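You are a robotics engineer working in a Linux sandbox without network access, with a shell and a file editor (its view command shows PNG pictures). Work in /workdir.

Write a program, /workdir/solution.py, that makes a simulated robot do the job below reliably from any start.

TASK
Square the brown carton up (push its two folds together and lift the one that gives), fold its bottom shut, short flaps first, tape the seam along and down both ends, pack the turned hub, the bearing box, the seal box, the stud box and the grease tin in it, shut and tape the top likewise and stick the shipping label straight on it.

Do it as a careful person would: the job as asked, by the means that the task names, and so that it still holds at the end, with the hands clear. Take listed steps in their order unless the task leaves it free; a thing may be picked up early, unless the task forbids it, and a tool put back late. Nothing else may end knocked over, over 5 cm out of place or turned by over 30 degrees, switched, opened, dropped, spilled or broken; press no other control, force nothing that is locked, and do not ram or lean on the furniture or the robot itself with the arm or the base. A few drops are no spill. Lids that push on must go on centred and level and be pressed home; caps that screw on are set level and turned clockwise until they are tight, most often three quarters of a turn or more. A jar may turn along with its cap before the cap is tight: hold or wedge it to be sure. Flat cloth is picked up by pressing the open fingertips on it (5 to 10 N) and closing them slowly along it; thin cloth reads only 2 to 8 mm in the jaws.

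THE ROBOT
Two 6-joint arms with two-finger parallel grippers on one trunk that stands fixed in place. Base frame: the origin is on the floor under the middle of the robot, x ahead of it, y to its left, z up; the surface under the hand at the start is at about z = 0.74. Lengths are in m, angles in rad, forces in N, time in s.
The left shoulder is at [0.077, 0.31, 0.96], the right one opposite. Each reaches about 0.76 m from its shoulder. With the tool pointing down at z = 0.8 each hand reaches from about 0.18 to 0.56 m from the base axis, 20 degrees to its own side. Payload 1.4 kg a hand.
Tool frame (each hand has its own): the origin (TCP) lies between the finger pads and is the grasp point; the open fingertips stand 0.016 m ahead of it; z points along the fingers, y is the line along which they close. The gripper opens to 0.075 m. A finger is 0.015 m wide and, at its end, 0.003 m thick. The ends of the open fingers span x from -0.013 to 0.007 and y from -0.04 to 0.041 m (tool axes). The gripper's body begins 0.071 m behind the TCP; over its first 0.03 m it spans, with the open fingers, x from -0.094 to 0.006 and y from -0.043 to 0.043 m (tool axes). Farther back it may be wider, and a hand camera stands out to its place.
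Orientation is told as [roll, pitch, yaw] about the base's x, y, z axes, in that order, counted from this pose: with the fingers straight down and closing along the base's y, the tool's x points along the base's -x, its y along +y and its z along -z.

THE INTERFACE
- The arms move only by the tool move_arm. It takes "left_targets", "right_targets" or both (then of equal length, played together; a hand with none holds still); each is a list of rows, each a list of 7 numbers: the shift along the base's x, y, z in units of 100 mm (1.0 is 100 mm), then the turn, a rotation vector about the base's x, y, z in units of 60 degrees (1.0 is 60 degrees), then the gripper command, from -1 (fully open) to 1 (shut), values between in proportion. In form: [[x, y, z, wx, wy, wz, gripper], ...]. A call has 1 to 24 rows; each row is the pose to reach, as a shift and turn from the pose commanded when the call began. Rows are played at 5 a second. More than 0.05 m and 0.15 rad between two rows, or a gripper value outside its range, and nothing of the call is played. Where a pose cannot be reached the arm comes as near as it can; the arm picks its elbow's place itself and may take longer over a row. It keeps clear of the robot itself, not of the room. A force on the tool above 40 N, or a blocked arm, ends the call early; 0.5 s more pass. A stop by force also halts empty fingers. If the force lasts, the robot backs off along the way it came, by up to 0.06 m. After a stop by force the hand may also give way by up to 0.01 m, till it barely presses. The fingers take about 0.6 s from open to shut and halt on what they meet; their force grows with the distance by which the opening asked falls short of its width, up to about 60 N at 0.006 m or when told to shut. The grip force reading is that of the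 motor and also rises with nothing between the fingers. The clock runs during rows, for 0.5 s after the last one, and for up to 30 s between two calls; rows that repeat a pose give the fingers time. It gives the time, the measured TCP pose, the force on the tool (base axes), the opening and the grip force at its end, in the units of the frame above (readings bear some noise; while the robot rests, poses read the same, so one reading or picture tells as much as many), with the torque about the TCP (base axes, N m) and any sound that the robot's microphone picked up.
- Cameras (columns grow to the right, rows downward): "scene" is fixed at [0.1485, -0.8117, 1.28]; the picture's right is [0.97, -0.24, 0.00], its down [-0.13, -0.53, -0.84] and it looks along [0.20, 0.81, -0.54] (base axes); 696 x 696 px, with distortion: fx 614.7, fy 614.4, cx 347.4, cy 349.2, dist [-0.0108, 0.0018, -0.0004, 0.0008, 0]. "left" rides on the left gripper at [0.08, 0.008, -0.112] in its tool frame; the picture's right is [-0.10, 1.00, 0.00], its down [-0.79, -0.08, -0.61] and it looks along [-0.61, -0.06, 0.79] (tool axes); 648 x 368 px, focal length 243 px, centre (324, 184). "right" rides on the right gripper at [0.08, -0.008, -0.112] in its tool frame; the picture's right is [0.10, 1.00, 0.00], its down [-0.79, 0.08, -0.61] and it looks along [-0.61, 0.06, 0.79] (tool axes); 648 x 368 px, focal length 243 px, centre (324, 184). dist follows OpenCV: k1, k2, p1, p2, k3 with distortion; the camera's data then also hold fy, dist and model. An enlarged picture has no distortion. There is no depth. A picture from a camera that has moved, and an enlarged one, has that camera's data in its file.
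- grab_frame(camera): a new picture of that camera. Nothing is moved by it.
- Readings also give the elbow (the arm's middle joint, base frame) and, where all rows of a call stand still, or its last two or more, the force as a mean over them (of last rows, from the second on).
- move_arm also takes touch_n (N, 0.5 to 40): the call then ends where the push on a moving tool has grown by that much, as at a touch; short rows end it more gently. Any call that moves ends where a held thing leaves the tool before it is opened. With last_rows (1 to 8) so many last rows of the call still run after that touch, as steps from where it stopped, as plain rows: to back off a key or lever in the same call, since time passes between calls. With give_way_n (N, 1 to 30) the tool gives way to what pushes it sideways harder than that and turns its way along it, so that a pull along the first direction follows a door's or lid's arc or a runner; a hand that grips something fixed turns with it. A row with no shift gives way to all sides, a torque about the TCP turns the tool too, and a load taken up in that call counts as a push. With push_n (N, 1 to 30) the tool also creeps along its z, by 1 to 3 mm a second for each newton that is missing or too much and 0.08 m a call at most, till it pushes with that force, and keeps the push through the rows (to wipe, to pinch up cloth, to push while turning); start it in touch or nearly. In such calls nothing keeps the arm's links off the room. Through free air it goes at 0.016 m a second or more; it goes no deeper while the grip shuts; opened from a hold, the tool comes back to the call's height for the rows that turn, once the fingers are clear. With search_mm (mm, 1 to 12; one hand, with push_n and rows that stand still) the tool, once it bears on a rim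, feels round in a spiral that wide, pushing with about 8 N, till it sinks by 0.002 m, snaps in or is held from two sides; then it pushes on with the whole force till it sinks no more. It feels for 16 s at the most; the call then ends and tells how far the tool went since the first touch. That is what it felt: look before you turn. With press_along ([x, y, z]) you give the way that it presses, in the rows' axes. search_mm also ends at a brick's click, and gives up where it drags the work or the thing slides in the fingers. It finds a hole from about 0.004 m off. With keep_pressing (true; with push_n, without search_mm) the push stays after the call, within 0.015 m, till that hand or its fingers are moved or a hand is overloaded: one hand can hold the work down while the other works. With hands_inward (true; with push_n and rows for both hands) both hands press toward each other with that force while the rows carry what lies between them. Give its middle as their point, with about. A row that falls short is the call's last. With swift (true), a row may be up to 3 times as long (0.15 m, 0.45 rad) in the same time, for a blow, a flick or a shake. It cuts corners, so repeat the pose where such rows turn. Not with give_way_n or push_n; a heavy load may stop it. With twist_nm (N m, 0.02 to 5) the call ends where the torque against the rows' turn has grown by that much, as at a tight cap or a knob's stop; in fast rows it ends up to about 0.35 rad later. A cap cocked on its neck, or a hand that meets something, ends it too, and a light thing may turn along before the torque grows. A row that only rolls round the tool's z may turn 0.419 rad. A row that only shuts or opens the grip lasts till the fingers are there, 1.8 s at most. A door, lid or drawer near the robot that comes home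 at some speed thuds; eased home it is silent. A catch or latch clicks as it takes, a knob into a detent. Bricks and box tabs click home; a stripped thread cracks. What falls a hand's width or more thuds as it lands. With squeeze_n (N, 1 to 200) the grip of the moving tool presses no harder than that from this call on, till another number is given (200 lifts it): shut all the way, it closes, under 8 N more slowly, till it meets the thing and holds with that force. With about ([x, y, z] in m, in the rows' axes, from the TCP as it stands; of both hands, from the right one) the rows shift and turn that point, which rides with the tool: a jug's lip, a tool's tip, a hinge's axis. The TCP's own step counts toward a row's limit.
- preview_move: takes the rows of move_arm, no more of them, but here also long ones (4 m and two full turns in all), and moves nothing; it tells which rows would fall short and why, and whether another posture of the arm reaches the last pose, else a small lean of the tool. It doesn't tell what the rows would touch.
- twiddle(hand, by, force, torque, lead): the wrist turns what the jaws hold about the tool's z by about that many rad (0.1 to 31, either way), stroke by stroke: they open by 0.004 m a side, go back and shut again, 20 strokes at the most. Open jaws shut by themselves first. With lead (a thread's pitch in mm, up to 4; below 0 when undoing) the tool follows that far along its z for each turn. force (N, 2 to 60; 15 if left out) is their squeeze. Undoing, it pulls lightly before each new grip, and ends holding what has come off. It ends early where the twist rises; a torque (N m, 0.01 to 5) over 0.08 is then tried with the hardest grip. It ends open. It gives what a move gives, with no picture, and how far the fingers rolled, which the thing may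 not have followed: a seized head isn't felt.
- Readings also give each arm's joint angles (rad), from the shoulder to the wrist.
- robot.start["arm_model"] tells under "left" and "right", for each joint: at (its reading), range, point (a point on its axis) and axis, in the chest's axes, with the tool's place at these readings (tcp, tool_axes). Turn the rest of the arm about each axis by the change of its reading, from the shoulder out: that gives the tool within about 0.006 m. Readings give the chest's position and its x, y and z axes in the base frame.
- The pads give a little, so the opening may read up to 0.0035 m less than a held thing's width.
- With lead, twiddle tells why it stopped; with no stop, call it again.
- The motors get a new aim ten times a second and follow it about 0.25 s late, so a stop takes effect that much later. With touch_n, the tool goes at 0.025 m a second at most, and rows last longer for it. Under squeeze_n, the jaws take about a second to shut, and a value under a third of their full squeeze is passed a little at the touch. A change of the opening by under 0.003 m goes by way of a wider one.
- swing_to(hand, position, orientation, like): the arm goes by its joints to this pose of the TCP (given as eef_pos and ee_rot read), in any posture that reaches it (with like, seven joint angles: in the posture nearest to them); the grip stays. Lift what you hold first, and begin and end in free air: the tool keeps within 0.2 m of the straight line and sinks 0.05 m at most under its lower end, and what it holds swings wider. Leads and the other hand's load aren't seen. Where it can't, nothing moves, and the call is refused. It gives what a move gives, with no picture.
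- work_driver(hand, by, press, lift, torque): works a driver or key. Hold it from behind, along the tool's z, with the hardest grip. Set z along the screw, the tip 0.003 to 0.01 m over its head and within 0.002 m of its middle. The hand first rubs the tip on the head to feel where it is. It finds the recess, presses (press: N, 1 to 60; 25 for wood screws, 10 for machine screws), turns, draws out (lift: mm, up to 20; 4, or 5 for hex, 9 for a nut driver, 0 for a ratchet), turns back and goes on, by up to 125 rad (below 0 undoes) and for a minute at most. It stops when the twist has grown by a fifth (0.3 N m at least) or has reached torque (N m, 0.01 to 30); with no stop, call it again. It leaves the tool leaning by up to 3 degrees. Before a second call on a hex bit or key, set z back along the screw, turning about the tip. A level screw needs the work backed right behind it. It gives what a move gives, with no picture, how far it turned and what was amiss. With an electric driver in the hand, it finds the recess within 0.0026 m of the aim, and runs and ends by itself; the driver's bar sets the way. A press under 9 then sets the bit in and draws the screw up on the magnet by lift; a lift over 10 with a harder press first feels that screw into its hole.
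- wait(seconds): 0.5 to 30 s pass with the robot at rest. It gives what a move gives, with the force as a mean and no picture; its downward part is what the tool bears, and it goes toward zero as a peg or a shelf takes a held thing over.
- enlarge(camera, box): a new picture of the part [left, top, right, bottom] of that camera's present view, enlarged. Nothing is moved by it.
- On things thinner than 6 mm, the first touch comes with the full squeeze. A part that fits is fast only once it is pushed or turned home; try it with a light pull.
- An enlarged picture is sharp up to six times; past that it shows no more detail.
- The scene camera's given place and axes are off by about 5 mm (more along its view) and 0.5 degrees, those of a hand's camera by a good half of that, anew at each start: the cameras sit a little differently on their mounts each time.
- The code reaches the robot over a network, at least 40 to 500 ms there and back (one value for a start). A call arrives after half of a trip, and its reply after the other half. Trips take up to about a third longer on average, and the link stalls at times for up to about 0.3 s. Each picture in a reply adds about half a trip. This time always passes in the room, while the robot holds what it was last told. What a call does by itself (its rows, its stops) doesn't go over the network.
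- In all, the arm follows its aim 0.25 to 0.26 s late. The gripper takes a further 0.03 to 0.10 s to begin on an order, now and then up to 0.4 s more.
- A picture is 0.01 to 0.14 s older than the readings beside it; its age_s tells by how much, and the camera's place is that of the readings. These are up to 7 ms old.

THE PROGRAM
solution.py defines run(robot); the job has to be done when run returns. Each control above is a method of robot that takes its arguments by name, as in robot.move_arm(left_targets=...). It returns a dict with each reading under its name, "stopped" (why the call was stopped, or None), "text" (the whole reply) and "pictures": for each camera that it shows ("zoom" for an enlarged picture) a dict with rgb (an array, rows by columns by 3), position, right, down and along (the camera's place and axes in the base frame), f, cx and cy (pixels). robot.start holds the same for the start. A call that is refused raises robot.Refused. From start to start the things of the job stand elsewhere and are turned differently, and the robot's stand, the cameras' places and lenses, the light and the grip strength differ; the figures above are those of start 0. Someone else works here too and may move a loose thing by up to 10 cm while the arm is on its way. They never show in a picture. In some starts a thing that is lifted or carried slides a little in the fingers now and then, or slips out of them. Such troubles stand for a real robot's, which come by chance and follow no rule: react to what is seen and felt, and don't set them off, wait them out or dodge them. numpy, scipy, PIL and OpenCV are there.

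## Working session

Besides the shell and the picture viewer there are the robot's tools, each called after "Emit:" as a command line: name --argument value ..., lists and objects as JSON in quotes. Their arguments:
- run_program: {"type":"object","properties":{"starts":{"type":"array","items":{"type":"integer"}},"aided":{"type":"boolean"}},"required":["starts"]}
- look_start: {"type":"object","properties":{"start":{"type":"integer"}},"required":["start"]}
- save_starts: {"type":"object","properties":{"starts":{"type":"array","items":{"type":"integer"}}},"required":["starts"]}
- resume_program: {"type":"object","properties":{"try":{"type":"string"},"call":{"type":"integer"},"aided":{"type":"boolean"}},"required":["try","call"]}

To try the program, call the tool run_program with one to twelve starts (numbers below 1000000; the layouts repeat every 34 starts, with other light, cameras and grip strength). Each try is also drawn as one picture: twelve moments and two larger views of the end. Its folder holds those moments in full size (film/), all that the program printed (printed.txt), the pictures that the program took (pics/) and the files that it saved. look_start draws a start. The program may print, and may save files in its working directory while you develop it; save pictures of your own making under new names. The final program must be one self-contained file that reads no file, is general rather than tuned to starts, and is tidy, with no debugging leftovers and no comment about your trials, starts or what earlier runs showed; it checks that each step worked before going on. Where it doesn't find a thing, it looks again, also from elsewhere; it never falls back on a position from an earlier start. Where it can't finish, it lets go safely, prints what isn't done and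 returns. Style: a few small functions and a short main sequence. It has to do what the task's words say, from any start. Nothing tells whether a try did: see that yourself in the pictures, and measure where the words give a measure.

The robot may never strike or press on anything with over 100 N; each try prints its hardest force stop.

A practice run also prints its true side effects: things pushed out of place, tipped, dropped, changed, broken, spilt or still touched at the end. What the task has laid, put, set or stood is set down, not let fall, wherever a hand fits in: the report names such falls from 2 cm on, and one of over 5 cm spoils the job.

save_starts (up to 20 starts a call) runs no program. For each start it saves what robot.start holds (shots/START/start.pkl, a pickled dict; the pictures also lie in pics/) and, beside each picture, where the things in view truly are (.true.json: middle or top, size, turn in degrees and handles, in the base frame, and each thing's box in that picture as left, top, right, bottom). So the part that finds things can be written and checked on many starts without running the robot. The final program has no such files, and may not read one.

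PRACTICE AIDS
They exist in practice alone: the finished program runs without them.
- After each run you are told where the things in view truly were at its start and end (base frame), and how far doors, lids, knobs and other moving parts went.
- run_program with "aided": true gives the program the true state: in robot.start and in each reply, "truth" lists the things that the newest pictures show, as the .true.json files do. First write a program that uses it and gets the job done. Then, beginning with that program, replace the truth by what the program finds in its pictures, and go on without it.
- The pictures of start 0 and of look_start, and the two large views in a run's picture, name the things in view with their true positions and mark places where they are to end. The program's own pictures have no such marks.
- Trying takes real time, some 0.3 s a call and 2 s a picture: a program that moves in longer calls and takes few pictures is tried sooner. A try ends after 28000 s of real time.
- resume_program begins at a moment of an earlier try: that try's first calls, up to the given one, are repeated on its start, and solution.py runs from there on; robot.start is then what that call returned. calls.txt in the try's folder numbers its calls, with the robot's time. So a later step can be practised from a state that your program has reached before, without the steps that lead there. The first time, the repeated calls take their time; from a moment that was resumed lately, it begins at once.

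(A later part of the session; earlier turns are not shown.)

```bash
cd /workdir; cat dev/box.py
```

```text
def parked(arm):
    return Aim(arm.shoulder + (0.3, 0.2 * arm.shoulder[1], 0.06), facing(0, 20), OPEN)


def park(rig, *arms):
    rig.travel({arm: parked(arm) for arm in arms})


def arrive(rig, goals):
    before = rig.carton.spot
    rig.arrive(goals, 'carton', lambda: see_carton(rig).spot.off(before) > 0.025)
    return rig.carton


def withdraw(rig):
    """Draw the hands back and up from whatever they touch; a hand that has lost its load counts as empty."""
    for arm in rig.arms:
        if not len(arm.held) or arm.load[0] and arm.width < 0.008:
            arm.work_with(FINGERTIP)
            rig.grasp = rig.grasp if arm is rig.left else None
        back = arm.at + 0.01 * Z - 0.04 * arm.R[:, 2] * (not len(arm.held))
        arm.trim = np.zeros(6)
        with suppress(Upset):
            if not len(arm.held) and arm.aim.grip == SHUT and arm.width > 0.004:
                rig.go(arm, arm.at, grip=jaws(arm.width + 0.02), hold=2)
            rig.follow({arm: [Aim(arm.at), Aim(back), Aim(back + 0.06 * Z)][:3 if arm.at[2] < TABLE + 0.27 else 1]}, speed=0.08)


def until(rig, task, done, step, tries=5):
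    """Repeat a step till it has done its work."""
    for left in range(tries, -1, -1):
        try:
            if done():
                return
            if left:
                step()
        except Upset as trouble:
            log('note', task, trouble)  # DEV
            print(f'Interrupted while trying to {task}: {trouble}.')
            withdraw(rig)
            see_carton(rig, rig.carton, *rig.carton.variants())
    raise Stuck(f'could not {task}')


def drag_aim(flat, goal, share, style, z=0.013, press=0.0, pull=0.0):
    """The aim for a fingertip on the flat carton, that share of its way to a goal."""
    uv, faced = style
    way = goal(*uv) - flat(*uv)
    return Aim(flat.toward(goal, share)(*uv, z), faced, SHUT, pull * way / max(np.linalg.norm(way), 0.02) - press * Z)


def drag_holds(rig, flat, goal):
    """For each arm, where on the flat carton and how a fingertip can drag it; and how easy that is."""
    near, holds, least = rig.others(('table', 'carton', *GOODS)), {}, np.inf
    for arm, places in zip(rig.arms, (((-0.06, 0), (-0.085, -0.04), (-0.085, -0.09)), ((0.17, 0), (0.13, 0)))):
        styles = [(uv, facing(heading(flat.toward(goal, 0.5)(*uv) - arm.shoulder), lean)) for lean in (32, 42, 50, 22, 10) for uv in places]
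        aims = lambda style: [drag_aim(flat, goal, share, style, *pose) for share in (1, 0) for pose in ((0.013, 6, 2.5), (0.06,))]
        holds[arm], ease = rig.easiest(arm, styles, aims, near, 0.2)
        least = min(least, ease)
    return holds, least


def drag_flat(rig, goal):
    """Slide the flat carton under two fingertips."""
    L, R = rig.arms
    flat = rig.carton.base
    holds = drag_holds(rig, flat, goal)[0]
    aims = lambda share, *pose: {arm: drag_aim(flat, goal, share, style, *pose) for arm, style in holds.items()}
    both = lambda steps, **how: rig.follow({arm: [aims(*step)[arm] for step in steps] for arm in holds}, **how)
    flat = arrive(rig, aims(0, 0.06)).base
    both([(0, 0.03)])
    rig.settle(L, R)
    both([(0, 0.013), (0, 0.013, 6)], speed=0.06, hold=1)
    both([(share, 0.013, 6, 2.5) for share in np.linspace(0, 1, 6)], speed=0.07, hold=1)
    for _ in range(2):
        for arm in holds:
            rig.steer(arm, X, Y)
        both([(1, 0.013, 6, 2.5)], hold=1)
    both([(1, 0.013, 6), (1, 0.016), (1, 0.07)], speed=0.1)
    see_carton(rig, flat_carton(goal), flat_carton(flat))


def opening_hands(rig, flat, gaping):
    """How the left hand is to pin the lip and draw it back, how the right one is to lift the fold; and the ease."""
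    L, R = rig.arms
    near = rig.others(('table', 'carton'))
    space = {0: room(rig, [flat.block((0.36, 0.27, 0.08), 0.076, 0.013)]) + 0.02}
    if gaping:
        space = {back: room(rig, [flat.block((0.45, 0.245, 0.15), 0.032, 0.013 - back)]) - 0.02 for back in (0, 0.02, 0.04)}
    pins = [(facing(flat.heading + 90 - off, lean, -90), back) for back in space for off in (15, 25, 35, 45, 55)
            for lean in ((38, 34, 30, 42) if gaping else (28, 24, 33))]
    hooks = [facing(flat.heading + 175, lean, -90) for lean in (38, 33, 28, 23)]

    def eases(pin):
        faced, back = pin
        yield min(space[back], 30 * (flat(0.018, -0.102 - back)[0] - rig.low[0]) - 0.2)
        yield rig.ease(L, Aim(flat(0.018, -0.132, 0.02), faced, SHUT), near)
        yield from (rig.ease(L, Aim(flat(0.018, -0.105 - by), faced, SHUT, -14 * Z), near) for by in {0, back})
    pin, left = best_of(pins, eases, 0.08)
    hook, right = rig.easiest(R, hooks, lambda faced: [Aim(flat(u, -0.03, z), faced, jaws(0.04)) for u, z in ((0.3, 0), (0, 0.09))], near, 0.15)
    return *pin, hook, min(left, right)


def swing_open(rig):
    """Pin the lower flap with the left hand; the right pushes the right fold in and lifts it.

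    Of a flat carton only a narrow lip can be pinned, so it is opened a little. Once it gapes, it is drawn
    clear of the things behind it and opened fully."""
    L, R = rig.arms
    flat, wall = rig.carton.base, rig.carton.wall
    gaping = wall > 5
    arc = lambda angle, r: hinge + r * (sincos(angle)[0] * Z + sincos(angle)[1] * flat.a)
    pinning = lambda push: Aim(hold, push=push, most_give=0.089 if gaping else 0.095)
    pin, drawn, hook, _ = opening_hands(rig, flat, gaping)
    log('hook', np.degrees(np.arccos(-hook[2, 2])).round(), 'pin', np.degrees(np.arccos(-pin[2, 2])).round(), heading(pin[:, 2]).round(), drawn, round(_, 2))  # DEV
    R.work_with(FINGERTIP - 0.02 * Y)
    hinge = flat(0.105, -0.03)
    flat = arrive(rig, {L: Aim(flat(0.018, -0.132, 0.06), pin, SHUT), R: Aim(arc(max(wall - 25, 0), 0.175) + 0.07 * Z, hook, jaws(0.04))}).base
    lip, hinge, n = flat(0.018, -0.132), flat(0.105, -0.03), flat.n
    fold = arc(max(wall - 25, 0), 0.175)
    rig.follow({L: [Aim(lip + 0.02 * Z)], R: [Aim(fold + 0.02 * Z)]}, speed=0.1)
    rig.settle(L, R)
    if gaping:
        lip[2], hinge[2] = rig.floors
        rig.follow({L: [Aim(lip + 0.012 * Z), Aim(lip + 0.028 * n + 0.01 * Z)], R: [Aim(arc(max(wall - 25, 2), 0.175))] * 2}, speed=0.05)
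        rig.settle(L, within=0.002)
        if drawn:
            drawing = [Aim(lip + (0.03 - back) * n + 0.002 * Z, push=-7 * Z - pull * n, most_give=0.065) for back, pull in ((0, 0), (drawn, 1.5))]
            rig.follow({L: drawing}, speed=0.03, spin=0.15, hold=1)
            lip = lip + ((L.at - lip) @ n - 0.03) * n
        hold = lip + 0.03 * n + 0.002 * Z
        rig.follow({L: [pinning(-14 * Z)]}, speed=0.03, spin=0.15, hold=1)
    else:
        rig.follow({L: [Aim(lip, push=-2 * Z)], R: [Aim(fold, push=-2 * Z)]}, speed=0.03, hold=1)
        lip[2], hinge[2] = rig.floors = L.at[2], R.at[2]
        rig.follow({L: [Aim(lip + 0.02 * Z), Aim(lip + 0.005 * Z)], R: [Aim(arc(0, 0.175) + 0.025 * Z)] * 2}, speed=0.04)
        rig.settle(L, within=0.001)
        hold = lip + 0.028 * n + 0.002 * Z
        rig.follow({L: [Aim(lip + 0.016 * n + 0.005 * Z), Aim(lip + 0.028 * n, push=n - 3 * Z), pinning(n - 13 * Z)]},
                   speed=0.03, spin=0.15, hold=1)
    log('lip height', 1000 * (L.at[2] - lip[2]), rig.floors)  # DEV
    flat = see_carton(rig, rig.carton._replace(spot=rig.carton.spot.moved(0, (L.at - flat(0, -0.114)) @ n))).base
    hinge = flat(0.105, -0.03, hinge[2] - TABLE)
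    inward = unit((L.at - arc(0, 0.15)) * (1, 1, 0))
    if gaping:
        steps = [(max(wall - 25, 2), 0.165, 0)] + [(angle, 0.139, 2) for angle in np.arange(max(wall - 10, 4), 66, 5)]
        steps += [(angle, 0.135, 3) for angle in range(70, 141, 10)]
        rig.follow({L: [pinning(-14 * Z - 0.7 * push * inward) for _, _, push in steps],
                    R: [Aim(arc(angle, r), push=push * inward) for angle, r, push in steps]}, speed=0.06, hold=1)
        shot(rig, 'max', flat(0, 0, .05))  # DEV
        rig.robot.wait(seconds=5)
        back = [arc(angle, 0.135) for angle in range(130, 69, -10)] + [arc(60, 0.15), arc(60, 0.17), arc(60, 0.2)]
    else:
        rig.follow({R: [Aim(arc(0, 0.17) + 0.02 * Z), Aim(arc(0, 0.17), push=-Z),
                        Aim(arc(0, 0.143), push=3 * inward - Z)]}, speed=0.04, hold=1)
        hinge = R.at - 0.148 * flat.a
        rig.follow({R: [Aim(arc(angle, 0.145), push=2.5 * inward) for angle in range(5, 36, 5)]}, speed=0.03, hold=5)
        shot(rig, 'gape', flat(0, 0, .05))  # DEV
        back = [arc(15, 0.148), arc(8, 0.165), arc(15, 0.18)]
    rig.follow({R: [Aim(at) for at in back], L: [pinning(-13 * Z)] * len(back)}, speed=0.08)
    rig.follow({L: [Aim(L.at + 0.006 * Z - 0.003 * n), Aim(lip + 0.02 * Z), Aim(lip + 0.06 * Z)]}, speed=0.08)
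    R.work_with(FINGERTIP)
    see_carton(rig, *map(rig.carton.opened, (75, 45, 15) if gaping else (12, 2)))


def square(rig):
    def step():
        if rig.carton.wall <= 5 and rig.carton.base.off(rig.opening) > slack[-1]:
            slack.append(slack[-1] + 0.008)
            drag_flat(rig, rig.opening)
        else:
            swing_open(rig)
    slack = [0.02]
    until(rig, 'square the carton up', lambda: rig.carton.wall > 62, step, 9)


class Carry:
    """A way to clamp the carton's end walls, lift it, roll it about its length and set it down as the goal shows.

    The left hand's two fingertips turn the carton; the right hand's tip is the pivot. One that stays lying is only
    slid. An open tube is clamped askew, so that the pressure squares it."""

    def __init__(self, rig, carton, goal, lifted=True):
        self.carton, self.goal, self.roll = carton, goal, 90 * (carton.standing != goal.standing)
        self.lift = 0.025 if self.roll else 0.012 * goal.standing * lifted
        overhang = FLAP * sincos(np.clip(-min(carton.flaps[SHORTS]), 0, 90))[0]
        self.away = 0.035 + overhang * (overhang > 0.015)
        self.bow, self.ease = best_of((0, 0.02, 0.04, 0.06), lambda bow: (room(rig, [self.hull(share, bow)]) for share in (0.5, 0.35, 0.65)), 0.15)
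        marks = [(0, self.away), (1, self.away)] + [(share, 0) for share in np.linspace(0, 1, 7)]
        middle = (carton.spot.heading + goal.spot.heading) / 2
        spins = sorted(range(-105, 121, 15), key=lambda spin: abs(spin - self.roll))
        pivots = lambda way, side: [(way + side * off, lean, spin) for off in (0, 15, 30, 45, 60) for lean in (60, 50, 70) for spin in (0, -45, 45, -90, 90)]
        styles = ([(0, lean, spin) for spin in spins for lean in (65, 75, 55, 88)] if self.lift else pivots(middle, 1), pivots(middle + 180, -1))
        near = [rig.others(['carton']) + [Block(spot(0, 0, z), spot.R, vec(0.098, 0.14, 0.14))]
                + carton._replace(spot=spot).boards()[4::6] * int(overhang > 0.015)
                for spot, _, z in (self.place(share, self.bow) for share, _ in marks)]
        self.styles = {}
        for arm, choices in zip(rig.arms, styles):
            eases = lambda style: (rig.ease(arm, self.aim(arm, style, *mark), blocks) for mark, blocks in zip(marks, near))
            self.styles[arm], ease = best_of(choices, eases, 0.15)
            self.ease = min(self.ease, ease)

    def place(self, share, bow):
        """Spot, roll and height of the carton on a way that bows toward the robot, round what stands behind it."""
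        done = np.clip(1.5 * share - 0.25, 0, 1)
        sine, cosine = sincos(self.roll * done)
        height = self.carton.middle * cosine + self.goal.middle * sine + self.lift * min(1, 6 * share, 6 - 6 * share)
        spot = self.carton.spot.toward(self.goal.spot, done)
        return Spot(spot.at - bow * np.sin(np.pi * done) * X, spot.heading), self.roll * done, height

    def hull(self, share, bow):
        spot, turned, z = self.place(share, bow)
        hull, R = self.carton._replace(spot=spot).hull(), turn(spot.a, -turned)
        return Block(spot(0, 0, z) + R @ (hull.at - spot(0, 0, self.carton.middle)), R @ hull.R, hull.half)

    def aim(self, arm, style, share, away=0.0, press=0.0):
        spot, turned, z = self.place(share, self.bow)
        end = -1 if arm.name == 'left' else 1
        slant, across = sincos(self.carton.wall)[1], turn(spot.a, -turned - 90 * self.carton.standing) @ Z
        askew = (0.008 + 0.03 * slant) * (max(self.carton.flaps) < 45)
        reach = LONG / 2 * spot.a + askew * (across + slant * (share == 0) * spot.a)
        aim = Aim(spot(end * away, 0, z) + end * reach, facing(*style), SHUT, -end * press * unit(reach))
        if end < 0 < self.lift:
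            return aim._replace(R=turn(spot.a, style[2] - turned) @ facing(spot.heading, style[1]), grip=jaws(0.06))
        return aim


def carry(rig, goal):
    way, force = Carry(rig, rig.carton, goal), 4.5 if rig.goods else 7
    if way.ease < 0.03:
        way = max(way, Carry(rig, rig.carton, goal, False), key=lambda each: each.ease)
    log('carry', list(way.styles.values()), '%.2f' % way.ease, 'bow', way.bow)  # DEV
    both = lambda steps, **how: rig.follow({arm: [way.aim(arm, style, *s) for s in steps] for arm, style in way.styles.items()}, **how)
    way.carton = arrive(rig, {arm: way.aim(arm, style, 0, way.away) for arm, style in way.styles.items()})
    both([(0, 0.02)])
    rig.settle(*rig.arms)
    both([(0, 0.002), (0, 0, force)], speed=0.04, hold=1)
    try:
        both([(share, 0, force) for share in np.linspace(0, 1, 19)[1:]], speed=0.1, spin=0.5, hold=1)
        shot(rig, 'down', goal.spot(0, 0, .1))  # DEV
        both([(1, 0.002), (1, way.away)], speed=0.05)
    except Upset as trouble:
        log('note carry', trouble)  # DEV
        print(f'Interrupted while carrying the carton: {trouble}.')
        withdraw(rig)
    see_carton(rig, goal, way.carton)


def bring(rig, station, within=0.03):
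    """Have the standing carton at a station, its walls square; they may spring back a little."""
    def step():
        carry(rig, rig.carton._replace(spot=station, wall=90))
        slack[:] = 0.03, 12
    slack = [within, 7]
    until(rig, 'move the carton', lambda: rig.carton.spot.off(station) < slack[0] and abs(rig.carton.wall - 90) < slack[1], step, 4)


def roll_over(rig, station):
    """Give the carton a quarter turn about its length, so that the side toward the robot comes up."""
    def step():
        goal = rig.carton.rolled(station)
        there, ease = rig.carton._replace(spot=station), Carry(rig, rig.carton, goal).ease
        cramped = rig.carton.spot.off(station) > 0.03 and ease < 0.05 and Carry(rig, rig.carton, there).ease > ease
        carry(rig, there if cramped else goal)
    was = rig.carton.standing
    until(rig, 'turn the carton over', lambda: rig.carton.standing != was, step, 4)


def flap_tip(hinge, out, angle, lever):
    """A point on a flap that is folded inward by an angle."""
    sine, cosine = sincos(angle)
    return hinge + lever * (cosine * Z - sine * out)


def flap_aim(carton, arm, style, angle, effort=0.85, lever=0.06):
    """The aim for a fingertip on a short flap at an angle; it pushes inward, or outward if the effort is negative."""
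    out, (sine, cosine) = carton.spot.a * (-1 if arm.name == 'left' else 1), sincos(angle)
    hinge = carton.spot(0, 0.008, carton.rim) + 0.107 * out
    way, lean = heading(-out) + style[0], np.interp(angle, (0, 135), (style[1], 30)) if effort >= 0 else style[1] - 18
    force = effort * (angle * effort >= 0) * min(2.5 + 0.058 * abs(angle), 7)
    return Aim(flap_tip(hinge, out, angle, lever), facing(way, lean, style[2]), SHUT, -force * (cosine * out + sine * Z))


def flap_styles(rig, carton, poses):
    """For each arm, how it can take these poses at its flap and how easily; both lean alike where they can."""
    near = rig.others(['carton']) + [carton.spot.block((LONG - 0.01, WIDE - 0.01, carton.rim - 0.05))]
    styles, leans = {}, [55, 45, 35]
    for arm, offs in ((rig.right, (0, -10, -20, -30, -40)), (rig.left, (0, 10, 20))):
        styles[arm] = rig.easiest(arm, [(off, lean, roll) for off in offs for lean in leans for roll in (0, -20, 20)],
                                  lambda style: [flap_aim(carton, arm, style, *pose) for pose in poses], near, 0.06)
        leans.sort(key=lambda lean: abs(lean - styles[arm][0][1]))
    return styles


def work_flaps(rig, start, ready, bend, dwell, leave, outcomes):
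    """Bend both short flaps at once, so that the pushes cancel, and keep them bent for a while."""
    styles = flap_styles(rig, rig.carton, [ready] + bend[::2])
    log('fold', list(styles.values()))  # DEV
    aims = lambda pose: {arm: flap_aim(rig.carton, arm, style, *pose) for arm, (style, _) in styles.items()}
    both = lambda poses, **how: rig.follow({arm: [aims(pose)[arm] for pose in poses] for arm in rig.arms}, **how)
    arrive(rig, aims(start))
    both([ready], speed=0.12)
    rig.settle(*rig.arms)
    both(bend, speed=0.06, spin=0.3, hold=1)
    rig.robot.wait(seconds=dwell)
    shot(rig, 'max', rig.carton.spot(0, 0, .1))  # DEV
    both(leave, speed=0.1)
    see_carton(rig, *(rig.carton.bent(SHORTS, angle) for angle in outcomes))


def spread(rig):
    """Bend the short flaps outward, to make way for the hand."""
    bring(rig, rig.folding)
    first, idle = max(*rig.carton.flaps[SHORTS], 0), -1e-3
    bend = [(angle, -0.68, np.interp(angle, (-30, 0), (0.052, 0.06))) for angle in np.linspace(first, -80, 6)]
    leave = [(-50, idle), (-20, idle), (10, idle), (10, idle, 0.11)]
    work_flaps(rig, (first + 20, idle, 0.11), (first + 30, idle), bend, 2, leave, (-42, -10))


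def flare(rig):
    """Pinch the near long flap of the packed carton and bend it outward."""
    def aim(style, angle, lever=0.048, width=0.0):
        faced = turn(carton.spot.a, -angle) @ facing(carton.spot.heading + style[1], style[2])
        return Aim(flap_tip(carton.spot(0, -0.0765, carton.rim), -carton.spot.n, angle, lever), faced, jaws(width))
    carton, near = rig.carton, rig.others(['carton'])
    first, styles = carton.flaps[0], [(arm, way, lean) for lean in (15, 30, 45, 0) for arm, way in zip(rig.arms, (0, 180))]
    style = best_of(styles, lambda style: (rig.ease(style[0], aim(style, angle), near) for angle in (first, -20, -41)), 0.1)[0]
    log('fold flare', style[0].name, style[1:])  # DEV
    arm = style[0]
    carton = arrive(rig, {each: aim(style, first, 0.11, 0.04) if each is arm else parked(each) for each in rig.arms})
    rig.follow({arm: [aim(style, first, width=0.04)]}, speed=0.1)
    rig.settle(arm)
    rig.go(arm, grip=SHUT, hold=3)
    rig.follow({arm: [aim(style, angle) for angle in np.linspace(first, -41, 5)]}, speed=0.06, spin=0.4, hold=10)
    shot(rig, 'max', rig.carton.spot(0, 0, .1))  # DEV
    rig.follow({arm: [aim(style, angle) for angle in (-30, -20, -10)]}, speed=0.06, spin=0.4)
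    rig.follow({arm: [aim(style, -10, width=0.04)]}, hold=2)
    rig.follow({arm: [aim(style, -10, 0.11, 0.04)]}, speed=0.1)
    see_carton(rig, carton.bent([0], -10), carton)


def fold_short(rig):
    """The short flaps spring back, so they are folded well past level."""
    bring(rig, rig.folding)
    first = min(rig.carton.flaps[1], rig.carton.flaps[3], 0)
    work_flaps(rig, (first - 15, 0, 0.11), (first - 25,), [(angle,) for angle in (*np.arange(first, 55, 15), 60, 80, 100, 120, 140)],
               6, [(120, 0), (90, 0), (60, 0), (30, 0), (15, 0, 0.1)], (88, 60, 20, -10))


def long_aim(hinge, out, style, angle, lever=0.06):
    aside = np.interp(angle, (50, 90), (0, 0.025)) * np.cross(Z, out)
    faced = facing(heading(-out) + style[0], np.interp(angle, (0, 70), (style[1], 42)), style[2])
    return Aim(flap_tip(hinge, out, angle, lever) + aside, faced, SHUT)


def long_styles(rig, carton):
    near = rig.others(['carton']) + [carton.spot.block((LONG - 0.01, WIDE - 0.01, carton.middle))]
    aims = lambda side: lambda style: [long_aim(carton.spot(0, 0.08 * side, carton.rim), side * carton.spot.n, style, angle) for angle in (-25, 30, 90)]
    styles = [(off, lean, roll) for off in (45, 55, 65, 35) for lean in (55, 45, 65) for roll in (0, -20, 20)]
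    return {arm: rig.easiest(arm, styles, aims(side), near, 0.06) for arm, side in zip(rig.arms, (1, -1))}


def fold_long(rig):
    """Crease the far flap while the right hand backs the carton, then the near one while the left holds it down."""
    L, R = rig.arms
    bring(rig, rig.taping)
    styles, box = long_styles(rig, rig.carton), rig.carton.spot
    log('fold', list(styles.values()))  # DEV
    n, outs = box.n, {L: box.n, R: -box.n}
    hinges_of = lambda carton: {arm: carton.spot(0, 0, carton.rim + 0.003) + 0.08 * out for arm, out in outs.items()}
    aim = lambda arm, *pose: long_aim(hinges[arm], outs[arm], styles[arm][0], *pose)
    backing = lambda *pose: aim(R, *pose)._replace(R=facing(box.heading + 110, 55))

    def fold(worker, helper, hold, give, angle):
        out, force, lever, start = outs[worker], 4.5, 0.055, hinges[worker] - (helper.at @ n) * n
        for _ in range(8):
            sine, cosine = sincos(min(angle + 14, 90))
            hinge = lambda: start + (helper.at @ n) * n - give * (0.3 + 0.7 * sincos(angle)[1]) * out
            hinges[worker] = hinge()
            rig.follow({worker: [aim(worker, min(angle + 22, 90), lever)._replace(push=-force * (cosine * out + sine * Z))],
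                        helper: [hold._replace(push=hold.push + force * cosine * out)]}, speed=0.06, hold=1)
            reach = worker.at - hinge()
            before, angle, radius = angle, max(np.degrees(np.arctan2(-reach @ out, reach[2])), 0), np.hypot(reach @ out, reach[2])
            log('note %.0f %.0f r%.3f' % (angle, force, radius))  # DEV
            if radius > 0.088:
                raise Upset('the finger has slipped off the flap')
            if angle > 80:
                return
            force = min(force + (2 if angle < before + 10 else 0.8), 13)
            lever = np.clip(lever + 0.6 * (0.058 - radius), 0.035, 0.06)

    hinges, (near, far) = hinges_of(rig.carton), np.clip(rig.carton.flaps[LONGS], (-15, 0), 55)
    hinges = hinges_of(arrive(rig, {L: aim(L, far - 15, 0.11), R: backing(-50, 0.05)}))
    rig.follow({L: [aim(L, far - 25)], R: [backing(-45, 0.035)]}, speed=0.12)
    rig.settle(L, R)
    sine, cosine = sincos(far)
    rig.follow({L: [aim(L, far, 0.055)._replace(push=-2 * (cosine * n + sine * Z))],
                R: [backing(near, 0.025)._replace(push=2 * cosine * n)]}, speed=0.05, hold=1)
    hinges[L] = hinges[L] + ((R.at - R.aim.at) @ n) * n
    fold(L, R, Aim(R.aim.at), 0.014, far)
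    hinges[R] = hinges[L] - 0.16 * n
    pin = aim(L, 90)._replace(at=L.at, push=-(13 if rig.carton.flaps[4] > 45 else 10) * Z)
    rig.follow({L: [pin] * 2, R: [backing(-40, 0.045), aim(R, near - 15)]}, speed=0.08)
    fold(R, L, pin, 0.006, near)
    rig.robot.wait(seconds=4)
    shot(rig, 'folded', box(0, 0, .15), .35)  # DEV
    rig.follow({arm: [aim(arm, *pose) for pose in ((75,), (50,), (20, 0.1))] for arm in rig.arms}, speed=0.1)
    see_carton(rig, *(rig.carton.bent(LONGS, angles) for angles in ((50, 50), (10, 50), (10, 10))))


def fold_shorts(rig):
    """A long flap that leans in bars the way of short ones that stand out, so it is bent outward first."""
    def step():
        if not rig.goods and min(rig.carton.flaps[SHORTS]) < -6 and rig.carton.flaps[0] > 1.5 - 3 * len(tried):
            flare(rig)
        tried.append(True)
        fold_short(rig)
    tried = []
    until(rig, 'fold the short flaps', lambda: min(rig.carton.flaps[SHORTS]) > 79, step)


def fold_longs(rig):
    until(rig, 'fold the long flaps', lambda: min(rig.carton.flaps[LONGS]) > 41, lambda: fold_long(rig), 4)
```

```bash
cd /workdir; cat dev/see.py dev/look.py dev/shapes.py
```

```text
LOOKOUTS = (((0.30, 0.22, 0.99, -5, 0, 0), (0.28, -0.52, 0.98, -15, 0, 0)),
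            ((0.42, 0.16, 0.95, -65, 15, 0), (0.38, -0.42, 0.95, 60, 15, 0)),
            ((0.33, 0.02, 0.95, -35, 15, 35), (0.32, -0.30, 0.93, 0, 25, -30)),
            ((0.30, 0.30, 1.00, 0, 10, 0), (0.32, -0.06, 0.97, 25, 5, -10)),
            ((0.38, 0.20, 1.00, -15, 30, 0), (0.36, -0.49, 1.00, -32, 30, 0)))


def look_round(rig, up=0.0):
    """Views of the whole table from several sides; a hand that holds something stays where it is."""
    views = []
    for poses in LOOKOUTS:
        free = {arm: Aim(vec(*pose[:3]) + up * Z, facing(*pose[3:]), OPEN) for arm, pose in zip(rig.arms, poses) if not len(arm.held)}
        rig.travel(free)
        views += [rig.eyes.hand(arm) for arm in free]
    return views + [rig.eyes.fixed()]


def seek(rig, what, finder, at, arms):
    """What a finder makes of the views from here, or else of views from all round."""
    for up in (None, 0.06, 0.1):
        if up and any(arm.aim.push.any() for arm in rig.arms):
            raise Upset(f'the {what} is hidden')
        views = look_round(rig, up) if up else [rig.eyes.close_up(at)] + [rig.eyes.hand(arm) for arm in arms]
        if what != 'carton':
            if up:
                note_carton(rig, find_carton(views, [rig.carton], False) or rig.carton)
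            for view in views:
                for name in {'carton', *['roll', 'handle'] * (what in GOODS)} & set(rig.blocks):
                    view.hide(cuboid(rig.blocks[name]))
        found = finder(views)
        if found is not None:
            return found
    raise Stuck(f'the {what} is not to be seen')


def note_carton(rig, carton):
    rig.carton, rig.blocks['carton'], rig.boards = carton, carton.hull(), carton.boards()
    check_carton(rig)  # DEV
    return carton


def see_carton(rig, *guesses):
    guesses = guesses or (rig.carton,)
    middle, loose = guesses[0].spot(0, 0, guesses[0].middle), np.any([guess.flaps[:4] != rig.carton.flaps[:4] for guess in guesses], axis=0)
    return note_carton(rig, seek(rig, 'carton', lambda views: find_carton(views, guesses, loose), middle, rig.arms))


def note_gun(rig, gun):
    rig.gun = gun
    rig.blocks.update(roll=gun.block((0.17, 0.125, 0.06), 0.068), handle=gun.block((0.14, 0.024, 0.046), -0.085, -0.017))
    check_spot(rig, 'red tape gun', gun)  # DEV
    return gun


def see_gun(rig, guess):
    def finder(views):
        views[1].doubt[2] = 0.009
        if len(views) > 3:
            return find_gun(views, table_places(0.02), range(-180, 180, 15))
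        return find_gun(views, around(guess, 0.13, 0.015), guess.heading + np.arange(-45, 46, 15))
    return note_gun(rig, seek(rig, 'tape gun', finder, guess.at, [rig.right]))


def note_label(rig, label):
    rig.label = label
    rig.blocks.update(feeder=label.block((0.123, 0.126, 0.079), 0.036), label=label.block((0.034, 0.066, 0.079), -0.035))
    check_spot(rig, 'shipping label', label.moved(degrees=-90))  # DEV
    return label


def see_label(rig, guess):
    finder = lambda views: find_label(views, around(guess, 0.12, 0.012), guess.heading + np.arange(-30, 31, 15))
    return note_label(rig, seek(rig, 'label', finder, guess.at, [rig.left]))


def label_views(rig, at):
    held, rig.left.held = rig.left.held, rig.left.held[:0]
    views = [rig.eyes.close_up(at, 0.3), rig.eyes.hand(rig.right)]
    rig.left.held = held
    return views


def see_held_label(rig, guess, z):
    """Where the label hangs over the table, as the left hand holds its near end at a height."""
    label, quality = fit_label(label_views(rig, guess(0, 0, z)), guess, z, 26, 8)
    log('note held label q%.2f' % quality, ((label.at - guess.at) @ guess.R * 1000).round(), round(label.heading - guess.heading, 1)); check_spot(rig, 'shipping label', label.moved(degrees=-90))  # DEV
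    if quality < 0.25:
        rig.left.work_with(FINGERTIP)
        raise Upset('the label is not in the hand')
    return label


def see_laid_label(rig):
    guess, z = see_carton(rig).spot.moved(0, LABEL_BERTH), rig.carton.rim + 0.002
    label, quality = fit_label(label_views(rig, guess(0, 0, z)), guess, z, 0, 1)
    log('note laid label q%.2f' % quality, ((label.at - guess.at) @ guess.R * 1000).round(), round(label.heading - guess.heading, 1), TRUTH.get('shipping label'), TRUTH.get('brown carton', {}).get('yaw'))  # DEV
    if quality < 0.3:
        raise Stuck('the label is not to be seen on the carton')
    return label


def note_good(rig, name, spot):
    rig.goods[name], rig.blocks[name] = spot, spot.block(GOODS[name])
    check_spot(rig, name, spot)  # DEV
    return spot


def open_places(rig, places, but=()):
    """Those of the places that lie on the free table and on no known thing."""
    return clear_of(within(places, rig.low + 0.015, rig.high - (0.045, 0.015)), rig.others(('table', 'label', *but)))


def see_good(rig, name, guess, arm):
    def finder(views):
        places = around(guess, 0.13, 0.008) if len(views) < 4 else table_places(0.012)
        return find_good(views, name, open_places(rig, places, [name]))
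    return note_good(rig, name, seek(rig, name, finder, guess.at, [arm]))


def take_stock(rig, views):
    """Set the cameras and arms right by the flat carton's outline and find all things; tells whether all were found."""
    carton, found = find_flat(views)
    log('flat q %.2f' % found.quality)  # DEV
    if found.quality < 0.55:
        return False
    views = rig.eyes.learn(found.errors, views)
    rig.note(rig.reply)
    for arm in rig.arms:
        arm.reset(OPEN)
    gun = find_gun(views, table_places(0.02), range(-180, 180, 15))
    label = find_label(views, table_places(0.015), range(-45, 46, 15))
    if gun is None or label is None:
        return False
    note_carton(rig, carton), note_gun(rig, gun), note_label(rig, label)
    rig.low, rig.high = free_table(views, carton.spot, [carton.hull(), label.block((0.15, 0.12, 0.07), 0.02)])
    rig.blocks['table'] = Block(vec(rig.low[0] + 0.4, 0, TABLE - 0.1), np.eye(3), vec(0.4, 1, 0.1))
    rig.blocks['leaflet'] = Block(vec(rig.high[0] + 0.145, 0, TABLE + 0.1), turn(Y, 20), vec(0.1, 1, 0.18))
    log('table', rig.low, rig.high)  # DEV
    for name in PAINT:
        spot = find_good(views, name, open_places(rig, table_places(0.012), [name]))
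        if spot is None:
            return False
        note_good(rig, name, spot)
    return True


def survey(rig):
    first = [rig.eyes.view(rig.robot.start['pictures'][name], arm) for name, arm in (('scene', None), ('left', rig.left), ('right', rig.right))]
    if not (take_stock(rig, first + look_round(rig)) or any(take_stock(rig, look_round(rig, up)) for up in (0.0, 0.04))):
        raise Stuck('not all things of the job are to be seen')
def ring(radius, z, count=8):
    return np.array([ORIGIN(radius * c, radius * s, z) for s, c in map(sincos, np.arange(count) * 360 / count)])


def inside(solids):
    """A few points well within each solid, with its colour."""
    few = lambda points: points[::2] if len(points) == 8 else points[1::6]
    return [(0.7 * few(points) + 0.3 * points.mean(axis=0), colour) for points, colour in solids]


def coloured(views, points, colour):
    """How surely these points have a colour, by all views that show them."""
    total = seen = 0.0
    for view in views:
        weight = view.sees(points)
        total, seen = total + weight * sample(view.share(colour), view.project(points)), seen + weight
    return total / (seen + 0.3)


def search(views, probes, places, headings):
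    """The spot, of these places and headings, at which most probes (points with a colour) are right; and its score."""
    scores = [np.mean([np.log(0.05 + coloured(views, places[:, None] + (points - ORIGIN.at) @ turn(Z, way).T, colour).mean(axis=1))
                       for points, colour in probes], axis=0) for way in headings]
    k, j = np.unravel_index(np.argmax(scores), np.shape(scores))
    return Spot(places[j], headings[k]), float(np.exp(scores[k][j]))


def around(spot, reach, step):
    """Places on the table round a spot."""
    shifts = np.arange(-round(reach / step), round(reach / step) + 1) * step
    return spot.at + np.array([(x, y, 0) for x in shifts for y in shifts if np.hypot(x, y) <= reach + step / 2])


def table_places(step):
    return np.array([(x, y, TABLE) for x in np.arange(0.2, 0.78, step) for y in np.arange(-0.84, 0.52, step)])


def clear_of(places, blocks):
    """The places that lie on none of these blocks."""
    for at, R, half in blocks:
        places = places[(np.abs((places - at) @ R)[:, :2] > half[:2] + 0.015).any(axis=1)]
    return places


def find(views, probes, solids, places, headings, turns=(0,), least=0.3):
    """Where a thing stands: its colours lead to it and its outline has to fit. None if it is not seen."""
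    for _ in range(4):
        start, score = search(views, probes, places, headings)
        start, score = search(views, probes, around(start, 0.012, 0.004), start.heading + vec(-7, 0, 7)[:len(headings)])
        found = max((fit(views, lambda x: solids(Spot(x, x[2])), vec(*start.at[:2], start.heading + by),
                         vec(0.02, 0.02, 20), (10, 6, 4, 3, 3)) for by in turns), key=lambda found: found.quality)
        log('find', found.numbers, 'score %.2f q %.2f' % (score, found.quality))  # DEV
        if score > 0.33 and found.quality > least:
            return Spot(found.numbers, found.numbers[2])
        places = clear_of(places, [start.block((0.03, 0.03, 0.03))])
    return None


def find_good(views, name, places):
    height = GOODS[name][2]
    rim = ring(0.015, height) if name in ROUND else np.vstack([ring(0.026, height), ring(0.024, 0.006)])
    probes = [(rim, PAINT[name]), (ring(0.014, height), 'thing')]
    plain = PAINT[name] == 'grey'
    if plain:
        probes = 2 * probes + [(pair, 'table') for pair in ring(0.04, height).reshape(4, 2, 3)]
    turns = [0] if name in ROUND else range(0, 180 if name == 'stud box' else 90, 30)
    return find(views, probes, lambda spot: good_solids(name, spot), places, [0], turns, 0.42 if plain else 0.3)


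def find_gun(views, places, headings):
    probes = inside(lying_gun(ORIGIN))[1::2] + [(ring(0.046, 0.054) + (0.037, 0.0085, 0), 'brown')]
    return find(views, probes, lying_gun, places, headings)


def find_label(views, places, headings):
    paper = np.array([ORIGIN(u, v, LABEL_HEIGHT) for u in (-0.04, 0.0, 0.04) for v in (-0.024, 0.024)])
    beside = np.array([ORIGIN(u, v, 0.07) for u, v in ((0, -0.043), (0, 0.043), (0.04, -0.043), (0.04, 0.043), (0.065, 0))])
    return find(views, [(paper, 'white'), (beside, 'dark')], label_solids, places, headings)


def free_table(views, flat, things):
    """The least and greatest x and y of the table in front of the leaflet."""
    xs, ys = np.arange(0.15, 0.85, 0.004), np.arange(-0.95, 0.65, 0.01)
    places = np.array([[(x, y, TABLE) for y in ys] for x in xs])
    bare = np.all([(np.abs((places - at) @ R)[..., :2] > half[:2] + 0.01).any(axis=2) for at, R, half in things], axis=0)
    blue, near = coloured(views, places, 'table'), bare & (np.abs(ys - flat.at[1] - 0.05) < 0.35)
    rows = (blue * near).sum(axis=1) / near.sum(axis=1)
    edge = xs[np.argmax(rows[3:] - rows[:-3]) + 2]
    white = ((coloured(views, places, 'white') > 0.5) & near).sum(axis=1)
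    sides = ys[blue[(xs > edge) & (xs < edge + 0.3)].mean(axis=0) > 0.3]
    return vec(edge, sides.min()), vec(min(xs[(white > 15) & (xs > edge + 0.25)], default=0.85), sides.max())


def within(places, low, high):
    return places[((places[:, :2] > low) & (places[:, :2] < high)).all(axis=1)]


def find_flat(views):
    """The flat carton, and what its outline tells of the cameras' errors."""
    flat = flat_carton(ORIGIN)._replace(spot=ORIGIN)
    spot, _ = search(views, [(np.vstack([points for points, _ in inside(flat.solids())])[::2], 'brown')],
                     table_places(0.025), range(-135, -44, 15))
    for _ in range(3):
        found = fit(views, lambda x: flat._replace(spot=Spot(x, x[2])).solids(), vec(*spot.at[:2], spot.heading),
                    vec(0.03, 0.03, 15), (36, 26, 18, 12, 8, 5, 3, 3), CAMERA_DOUBT)
        start, spot = spot, Spot(found.numbers, found.numbers[2])
        if spot.off(start) < 0.02:
            break
    return flat._replace(spot=spot), found


def fit_carton(views, carton, loose=True):
    """The carton adjusted to the pictures, and the share of its outline that they show."""
    if min(carton.flaps[LONGS]) > 40:
        carton, loose = carton.bent(SHORTS, 90), loose * np.array([True, False, True, False])
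    made = lambda x: carton._replace(spot=Spot(x, x[2]), wall=max(x[3], 0.5), flaps=np.r_[x[4:], carton.flaps[4:]])
    found = fit(views, lambda x: made(x).solids(), vec(*carton.spot.at[:2], carton.spot.heading, carton.wall, *carton.flaps[:4]),
                vec(0.02, 0.02, 10, 10, *np.where(loose * carton.standing, [20] * 4, 1.5)), (24, 16, 10, 6, 4, 3))
    return made(found.numbers), found.quality


def find_carton(views, guesses, loose):
    """The guess that fits best; if none does, the carton is sought farther afield. None if it is not seen."""
    carton, quality = max((fit_carton(views, guess, loose) for guess in guesses), key=lambda found: found[1])
    log('carton q %.2f' % quality)  # DEV
    if quality < 0.6:
        points = np.vstack([points for points, _ in inside(carton._replace(spot=ORIGIN).solids())])[::2]
        spot = search(views, [(points, 'brown')], around(guesses[0].spot, 0.13, 0.015),
                      guesses[0].spot.heading + np.arange(-30, 31, 10))[0]
        carton, quality = max([(carton, quality)] + [fit_carton(views, guess._replace(spot=spot), loose) for guess in guesses]
                              + [fit_carton(views, guess) for guess in guesses[0].variants()],
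                              key=lambda found: found[1])
        log('carton sought q %.2f' % quality)  # DEV
    return carton if quality > 0.45 else None


def fit_label(views, guess, z, droop, doubt):
    """The spot of a loose label whose near end is at a height, and the share of its outline that the views show."""
    def sheet(x):
        spot = Spot(x, x[2])
        R = spot.R @ turn(X, x[5]) @ turn(Y, x[4])
        return [(cuboid(Block(spot(-0.035, 0, x[3]) + 0.035 * R[:, 0], R, vec(0.05, 0.032, 0.0003))), 'white')]
    found = fit(views, sheet, vec(*guess.at[:2], guess.heading, z, droop, 0), vec(0.008, 0.008, 8, 0.003, doubt, doubt), (28, 18, 10, 6, 4, 3))
    return Spot(found.numbers, found.numbers[2]), found.quality


def aligned(view, solids):
    """The view from a camera that is set right by the outline of known solids."""
    view.doubt = 4 * view.doubt
    return view.moved(fit([view], lambda _: solids, vec(0), vec(1), (24, 16, 10, 6, 4, 3)).moves[0])


def taped_share(views, points, normal, across):
    """The share of these points of the carton at which a strip is redder than the card to both sides of it."""
    best = np.zeros(len(points))
    for view in views:
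        band = lambda offsets: points[:, None] + np.outer(offsets, across)
        red = lambda offsets: sample(view.tint[..., 0], view.project(band(offsets))).mean(axis=1)
        seen = view.sees(band((-0.04, 0, 0.04))).min(axis=1) * (unit(view.at - points[0]) @ normal > 0.15)
        best = np.maximum(best, seen * np.min([red(side * vec(0.005, 0.01)) - red(side * vec(0.04, 0.05)) for side in (1, -1)], axis=0))
    log('note tape', (100 * best).round().astype(int))  # DEV
    return np.mean(best > 0.065)
GOODS = {'turned hub': (0.052, 0.052, 0.03), 'bearing box': (0.052, 0.052, 0.02), 'seal box': (0.052, 0.052, 0.022),
         'stud box': (0.07, 0.042, 0.028), 'grease tin': (0.05, 0.05, 0.026)}
PAINT = {'stud box': 'yellow', 'seal box': 'green', 'bearing box': 'blue', 'grease tin': 'red', 'turned hub': 'grey'}
ROUND = ('turned hub', 'grease tin')
LONG, WIDE, HIGH, FLAP, BOARD = 0.21, 0.15, 0.092, 0.0755, 0.003
GUN_HEIGHT, LABEL_HEIGHT, LABEL_BERTH = 0.028, 0.075, 0.039
ORIGIN = Spot((0, 0), 0)
LONGS, SHORTS = [0, 2], [1, 3]


class Carton(namedtuple('Carton', 'spot standing wall flaps')):
    """Where the carton's middle is, whether it stands on an end, and the angles of its walls and flaps.

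    The flaps go near, right, far, left: first those on top, or toward the robot while it lies, then the others."""

    def boards(self):
        sine, cosine = sincos(self.wall)
        long, short = LONG * X, WIDE * (cosine * X + sine * Z)
        corners = (0 * X, long, long + short, short) + 0.004 * max(cosine, 0) ** 2 * np.outer((0, 0, 1, 1), Z)
        boards = []
        for k, side in enumerate((long, short, -long, -short)):
            along, length, half = unit(side), np.linalg.norm(side), HIGH / 2 - 0.003 * (k % 2)
            inward = np.cross(along, Y)
            middle = corners[k] + (side - long - short) / 2
            boards.append(Block(middle, np.c_[along, Y, inward], vec(length / 2 + BOARD / 2, half, BOARD / 2)))
            for end, angle in ((-Y, self.flaps[k]), (Y, self.flaps[k + 4])):
                out = sincos(angle)[1] * end + sincos(angle)[0] * inward
                boards.append(Block(middle + half * end + out * FLAP / 2, np.c_[along, out, np.cross(along, out)],
                                    vec(length / 2 - 0.002, FLAP / 2, BOARD / 2)))
        R, at = self.spot.R @ turn(X, -90 * self.standing), self.spot(0, 0, self.middle)
        return [Block(at + R @ board.at, R @ board.R, board.half) for board in boards]

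    def solids(self):
        return [(cuboid(board), 'brown') for board in self.boards()]

    @property
    def middle(self):
        if not self.standing:
            return (WIDE * sincos(self.wall)[0] + BOARD) / 2
        return HIGH / 2 + (BOARD / 2 if self.flaps[4] > 45 else FLAP)

    @property
    def rim(self):
        return self.middle + HIGH / 2

    @property
    def base(self):
        """The spot of the wall on which it lies."""
        return self.spot.moved(-WIDE / 2 * sincos(self.wall)[1])

    def opened(self, wall):
        return self._replace(spot=self.base.moved(WIDE / 2 * sincos(wall)[1]), wall=wall)

    def rolled(self, spot):
        return Carton(spot, not self.standing, 90, np.roll(self.flaps, 4 * self.standing))

    def hull(self):
        corners = (np.vstack([cuboid(board) for board in self.boards()]) - self.spot.at) @ self.spot.R
        low, high = corners.min(axis=0), corners.max(axis=0)
        return Block(self.spot(*(low + high) / 2), self.spot.R, (high - low) / 2)

    def variants(self):
        """The shapes that it may have taken."""
        if not self.standing:
            return [self.opened(wall) for wall in (2, 15, 45, 75, 110)]
        return [self.bent(SHORTS, short).bent(LONGS, long)
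                for short, long in ((-35, 0), (0, 0), (50, 0), (88, 0), (90, (0, 50)), (90, 50), (90, 90))]

    def bent(self, which, angle):
        flaps = self.flaps.copy()
        flaps[list(which)] = angle
        return self._replace(flaps=flaps)


def flat_carton(base):
    return Carton(base, False, 90, np.zeros(8)).opened(2.0)


def good_solids(name, spot):
    if name == 'grease tin':
        return [(drum(spot, 0.025, 0.016, 0.026), 'red')]
    if name == 'turned hub':
        return [(drum(spot, 0.0265, 0.005, 0.009), 'thing'), (drum(spot, 0.0185, 0.009, 0.03), 'thing')]
    return [(cuboid(spot.block(GOODS[name])), 'thing')]


def gun_solids(at, R):
    """The tape gun with its middle at a point, its length along R's x and its roll's axis along R's z."""
    parts = [(drum(ORIGIN, 0.054, -0.022, 0.026, 0.037, 0.0085), 'brown'),
             (drum(ORIGIN, 0.036, 0.0262, 0.027, 0.037, 0.0085), 'red'),
             (drum(ORIGIN, 0.012, -0.023, 0.025, 0.1415, -0.0505), 'thing'),
             (cuboid(Block(ORIGIN(-0.09, -0.017, 0.001), ORIGIN.R, vec(0.063, 0.0095, 0.015))), 'red')]
    return [(at + (points - ORIGIN.at) @ R.T, colour) for points, colour in parts]


def lying_gun(spot):
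    return gun_solids(spot(0, 0, GUN_HEIGHT), spot.R)


def label_solids(spot):
    """The label, and the feeder that it juts out of."""
    return [(cuboid(Block(spot(0, 0, LABEL_HEIGHT), spot.R, vec(0.05, 0.032, 0.0003))), 'white'),
            (cuboid(spot.block((0.108, 0.11, 0.073), 0.035)), 'thing')]
```

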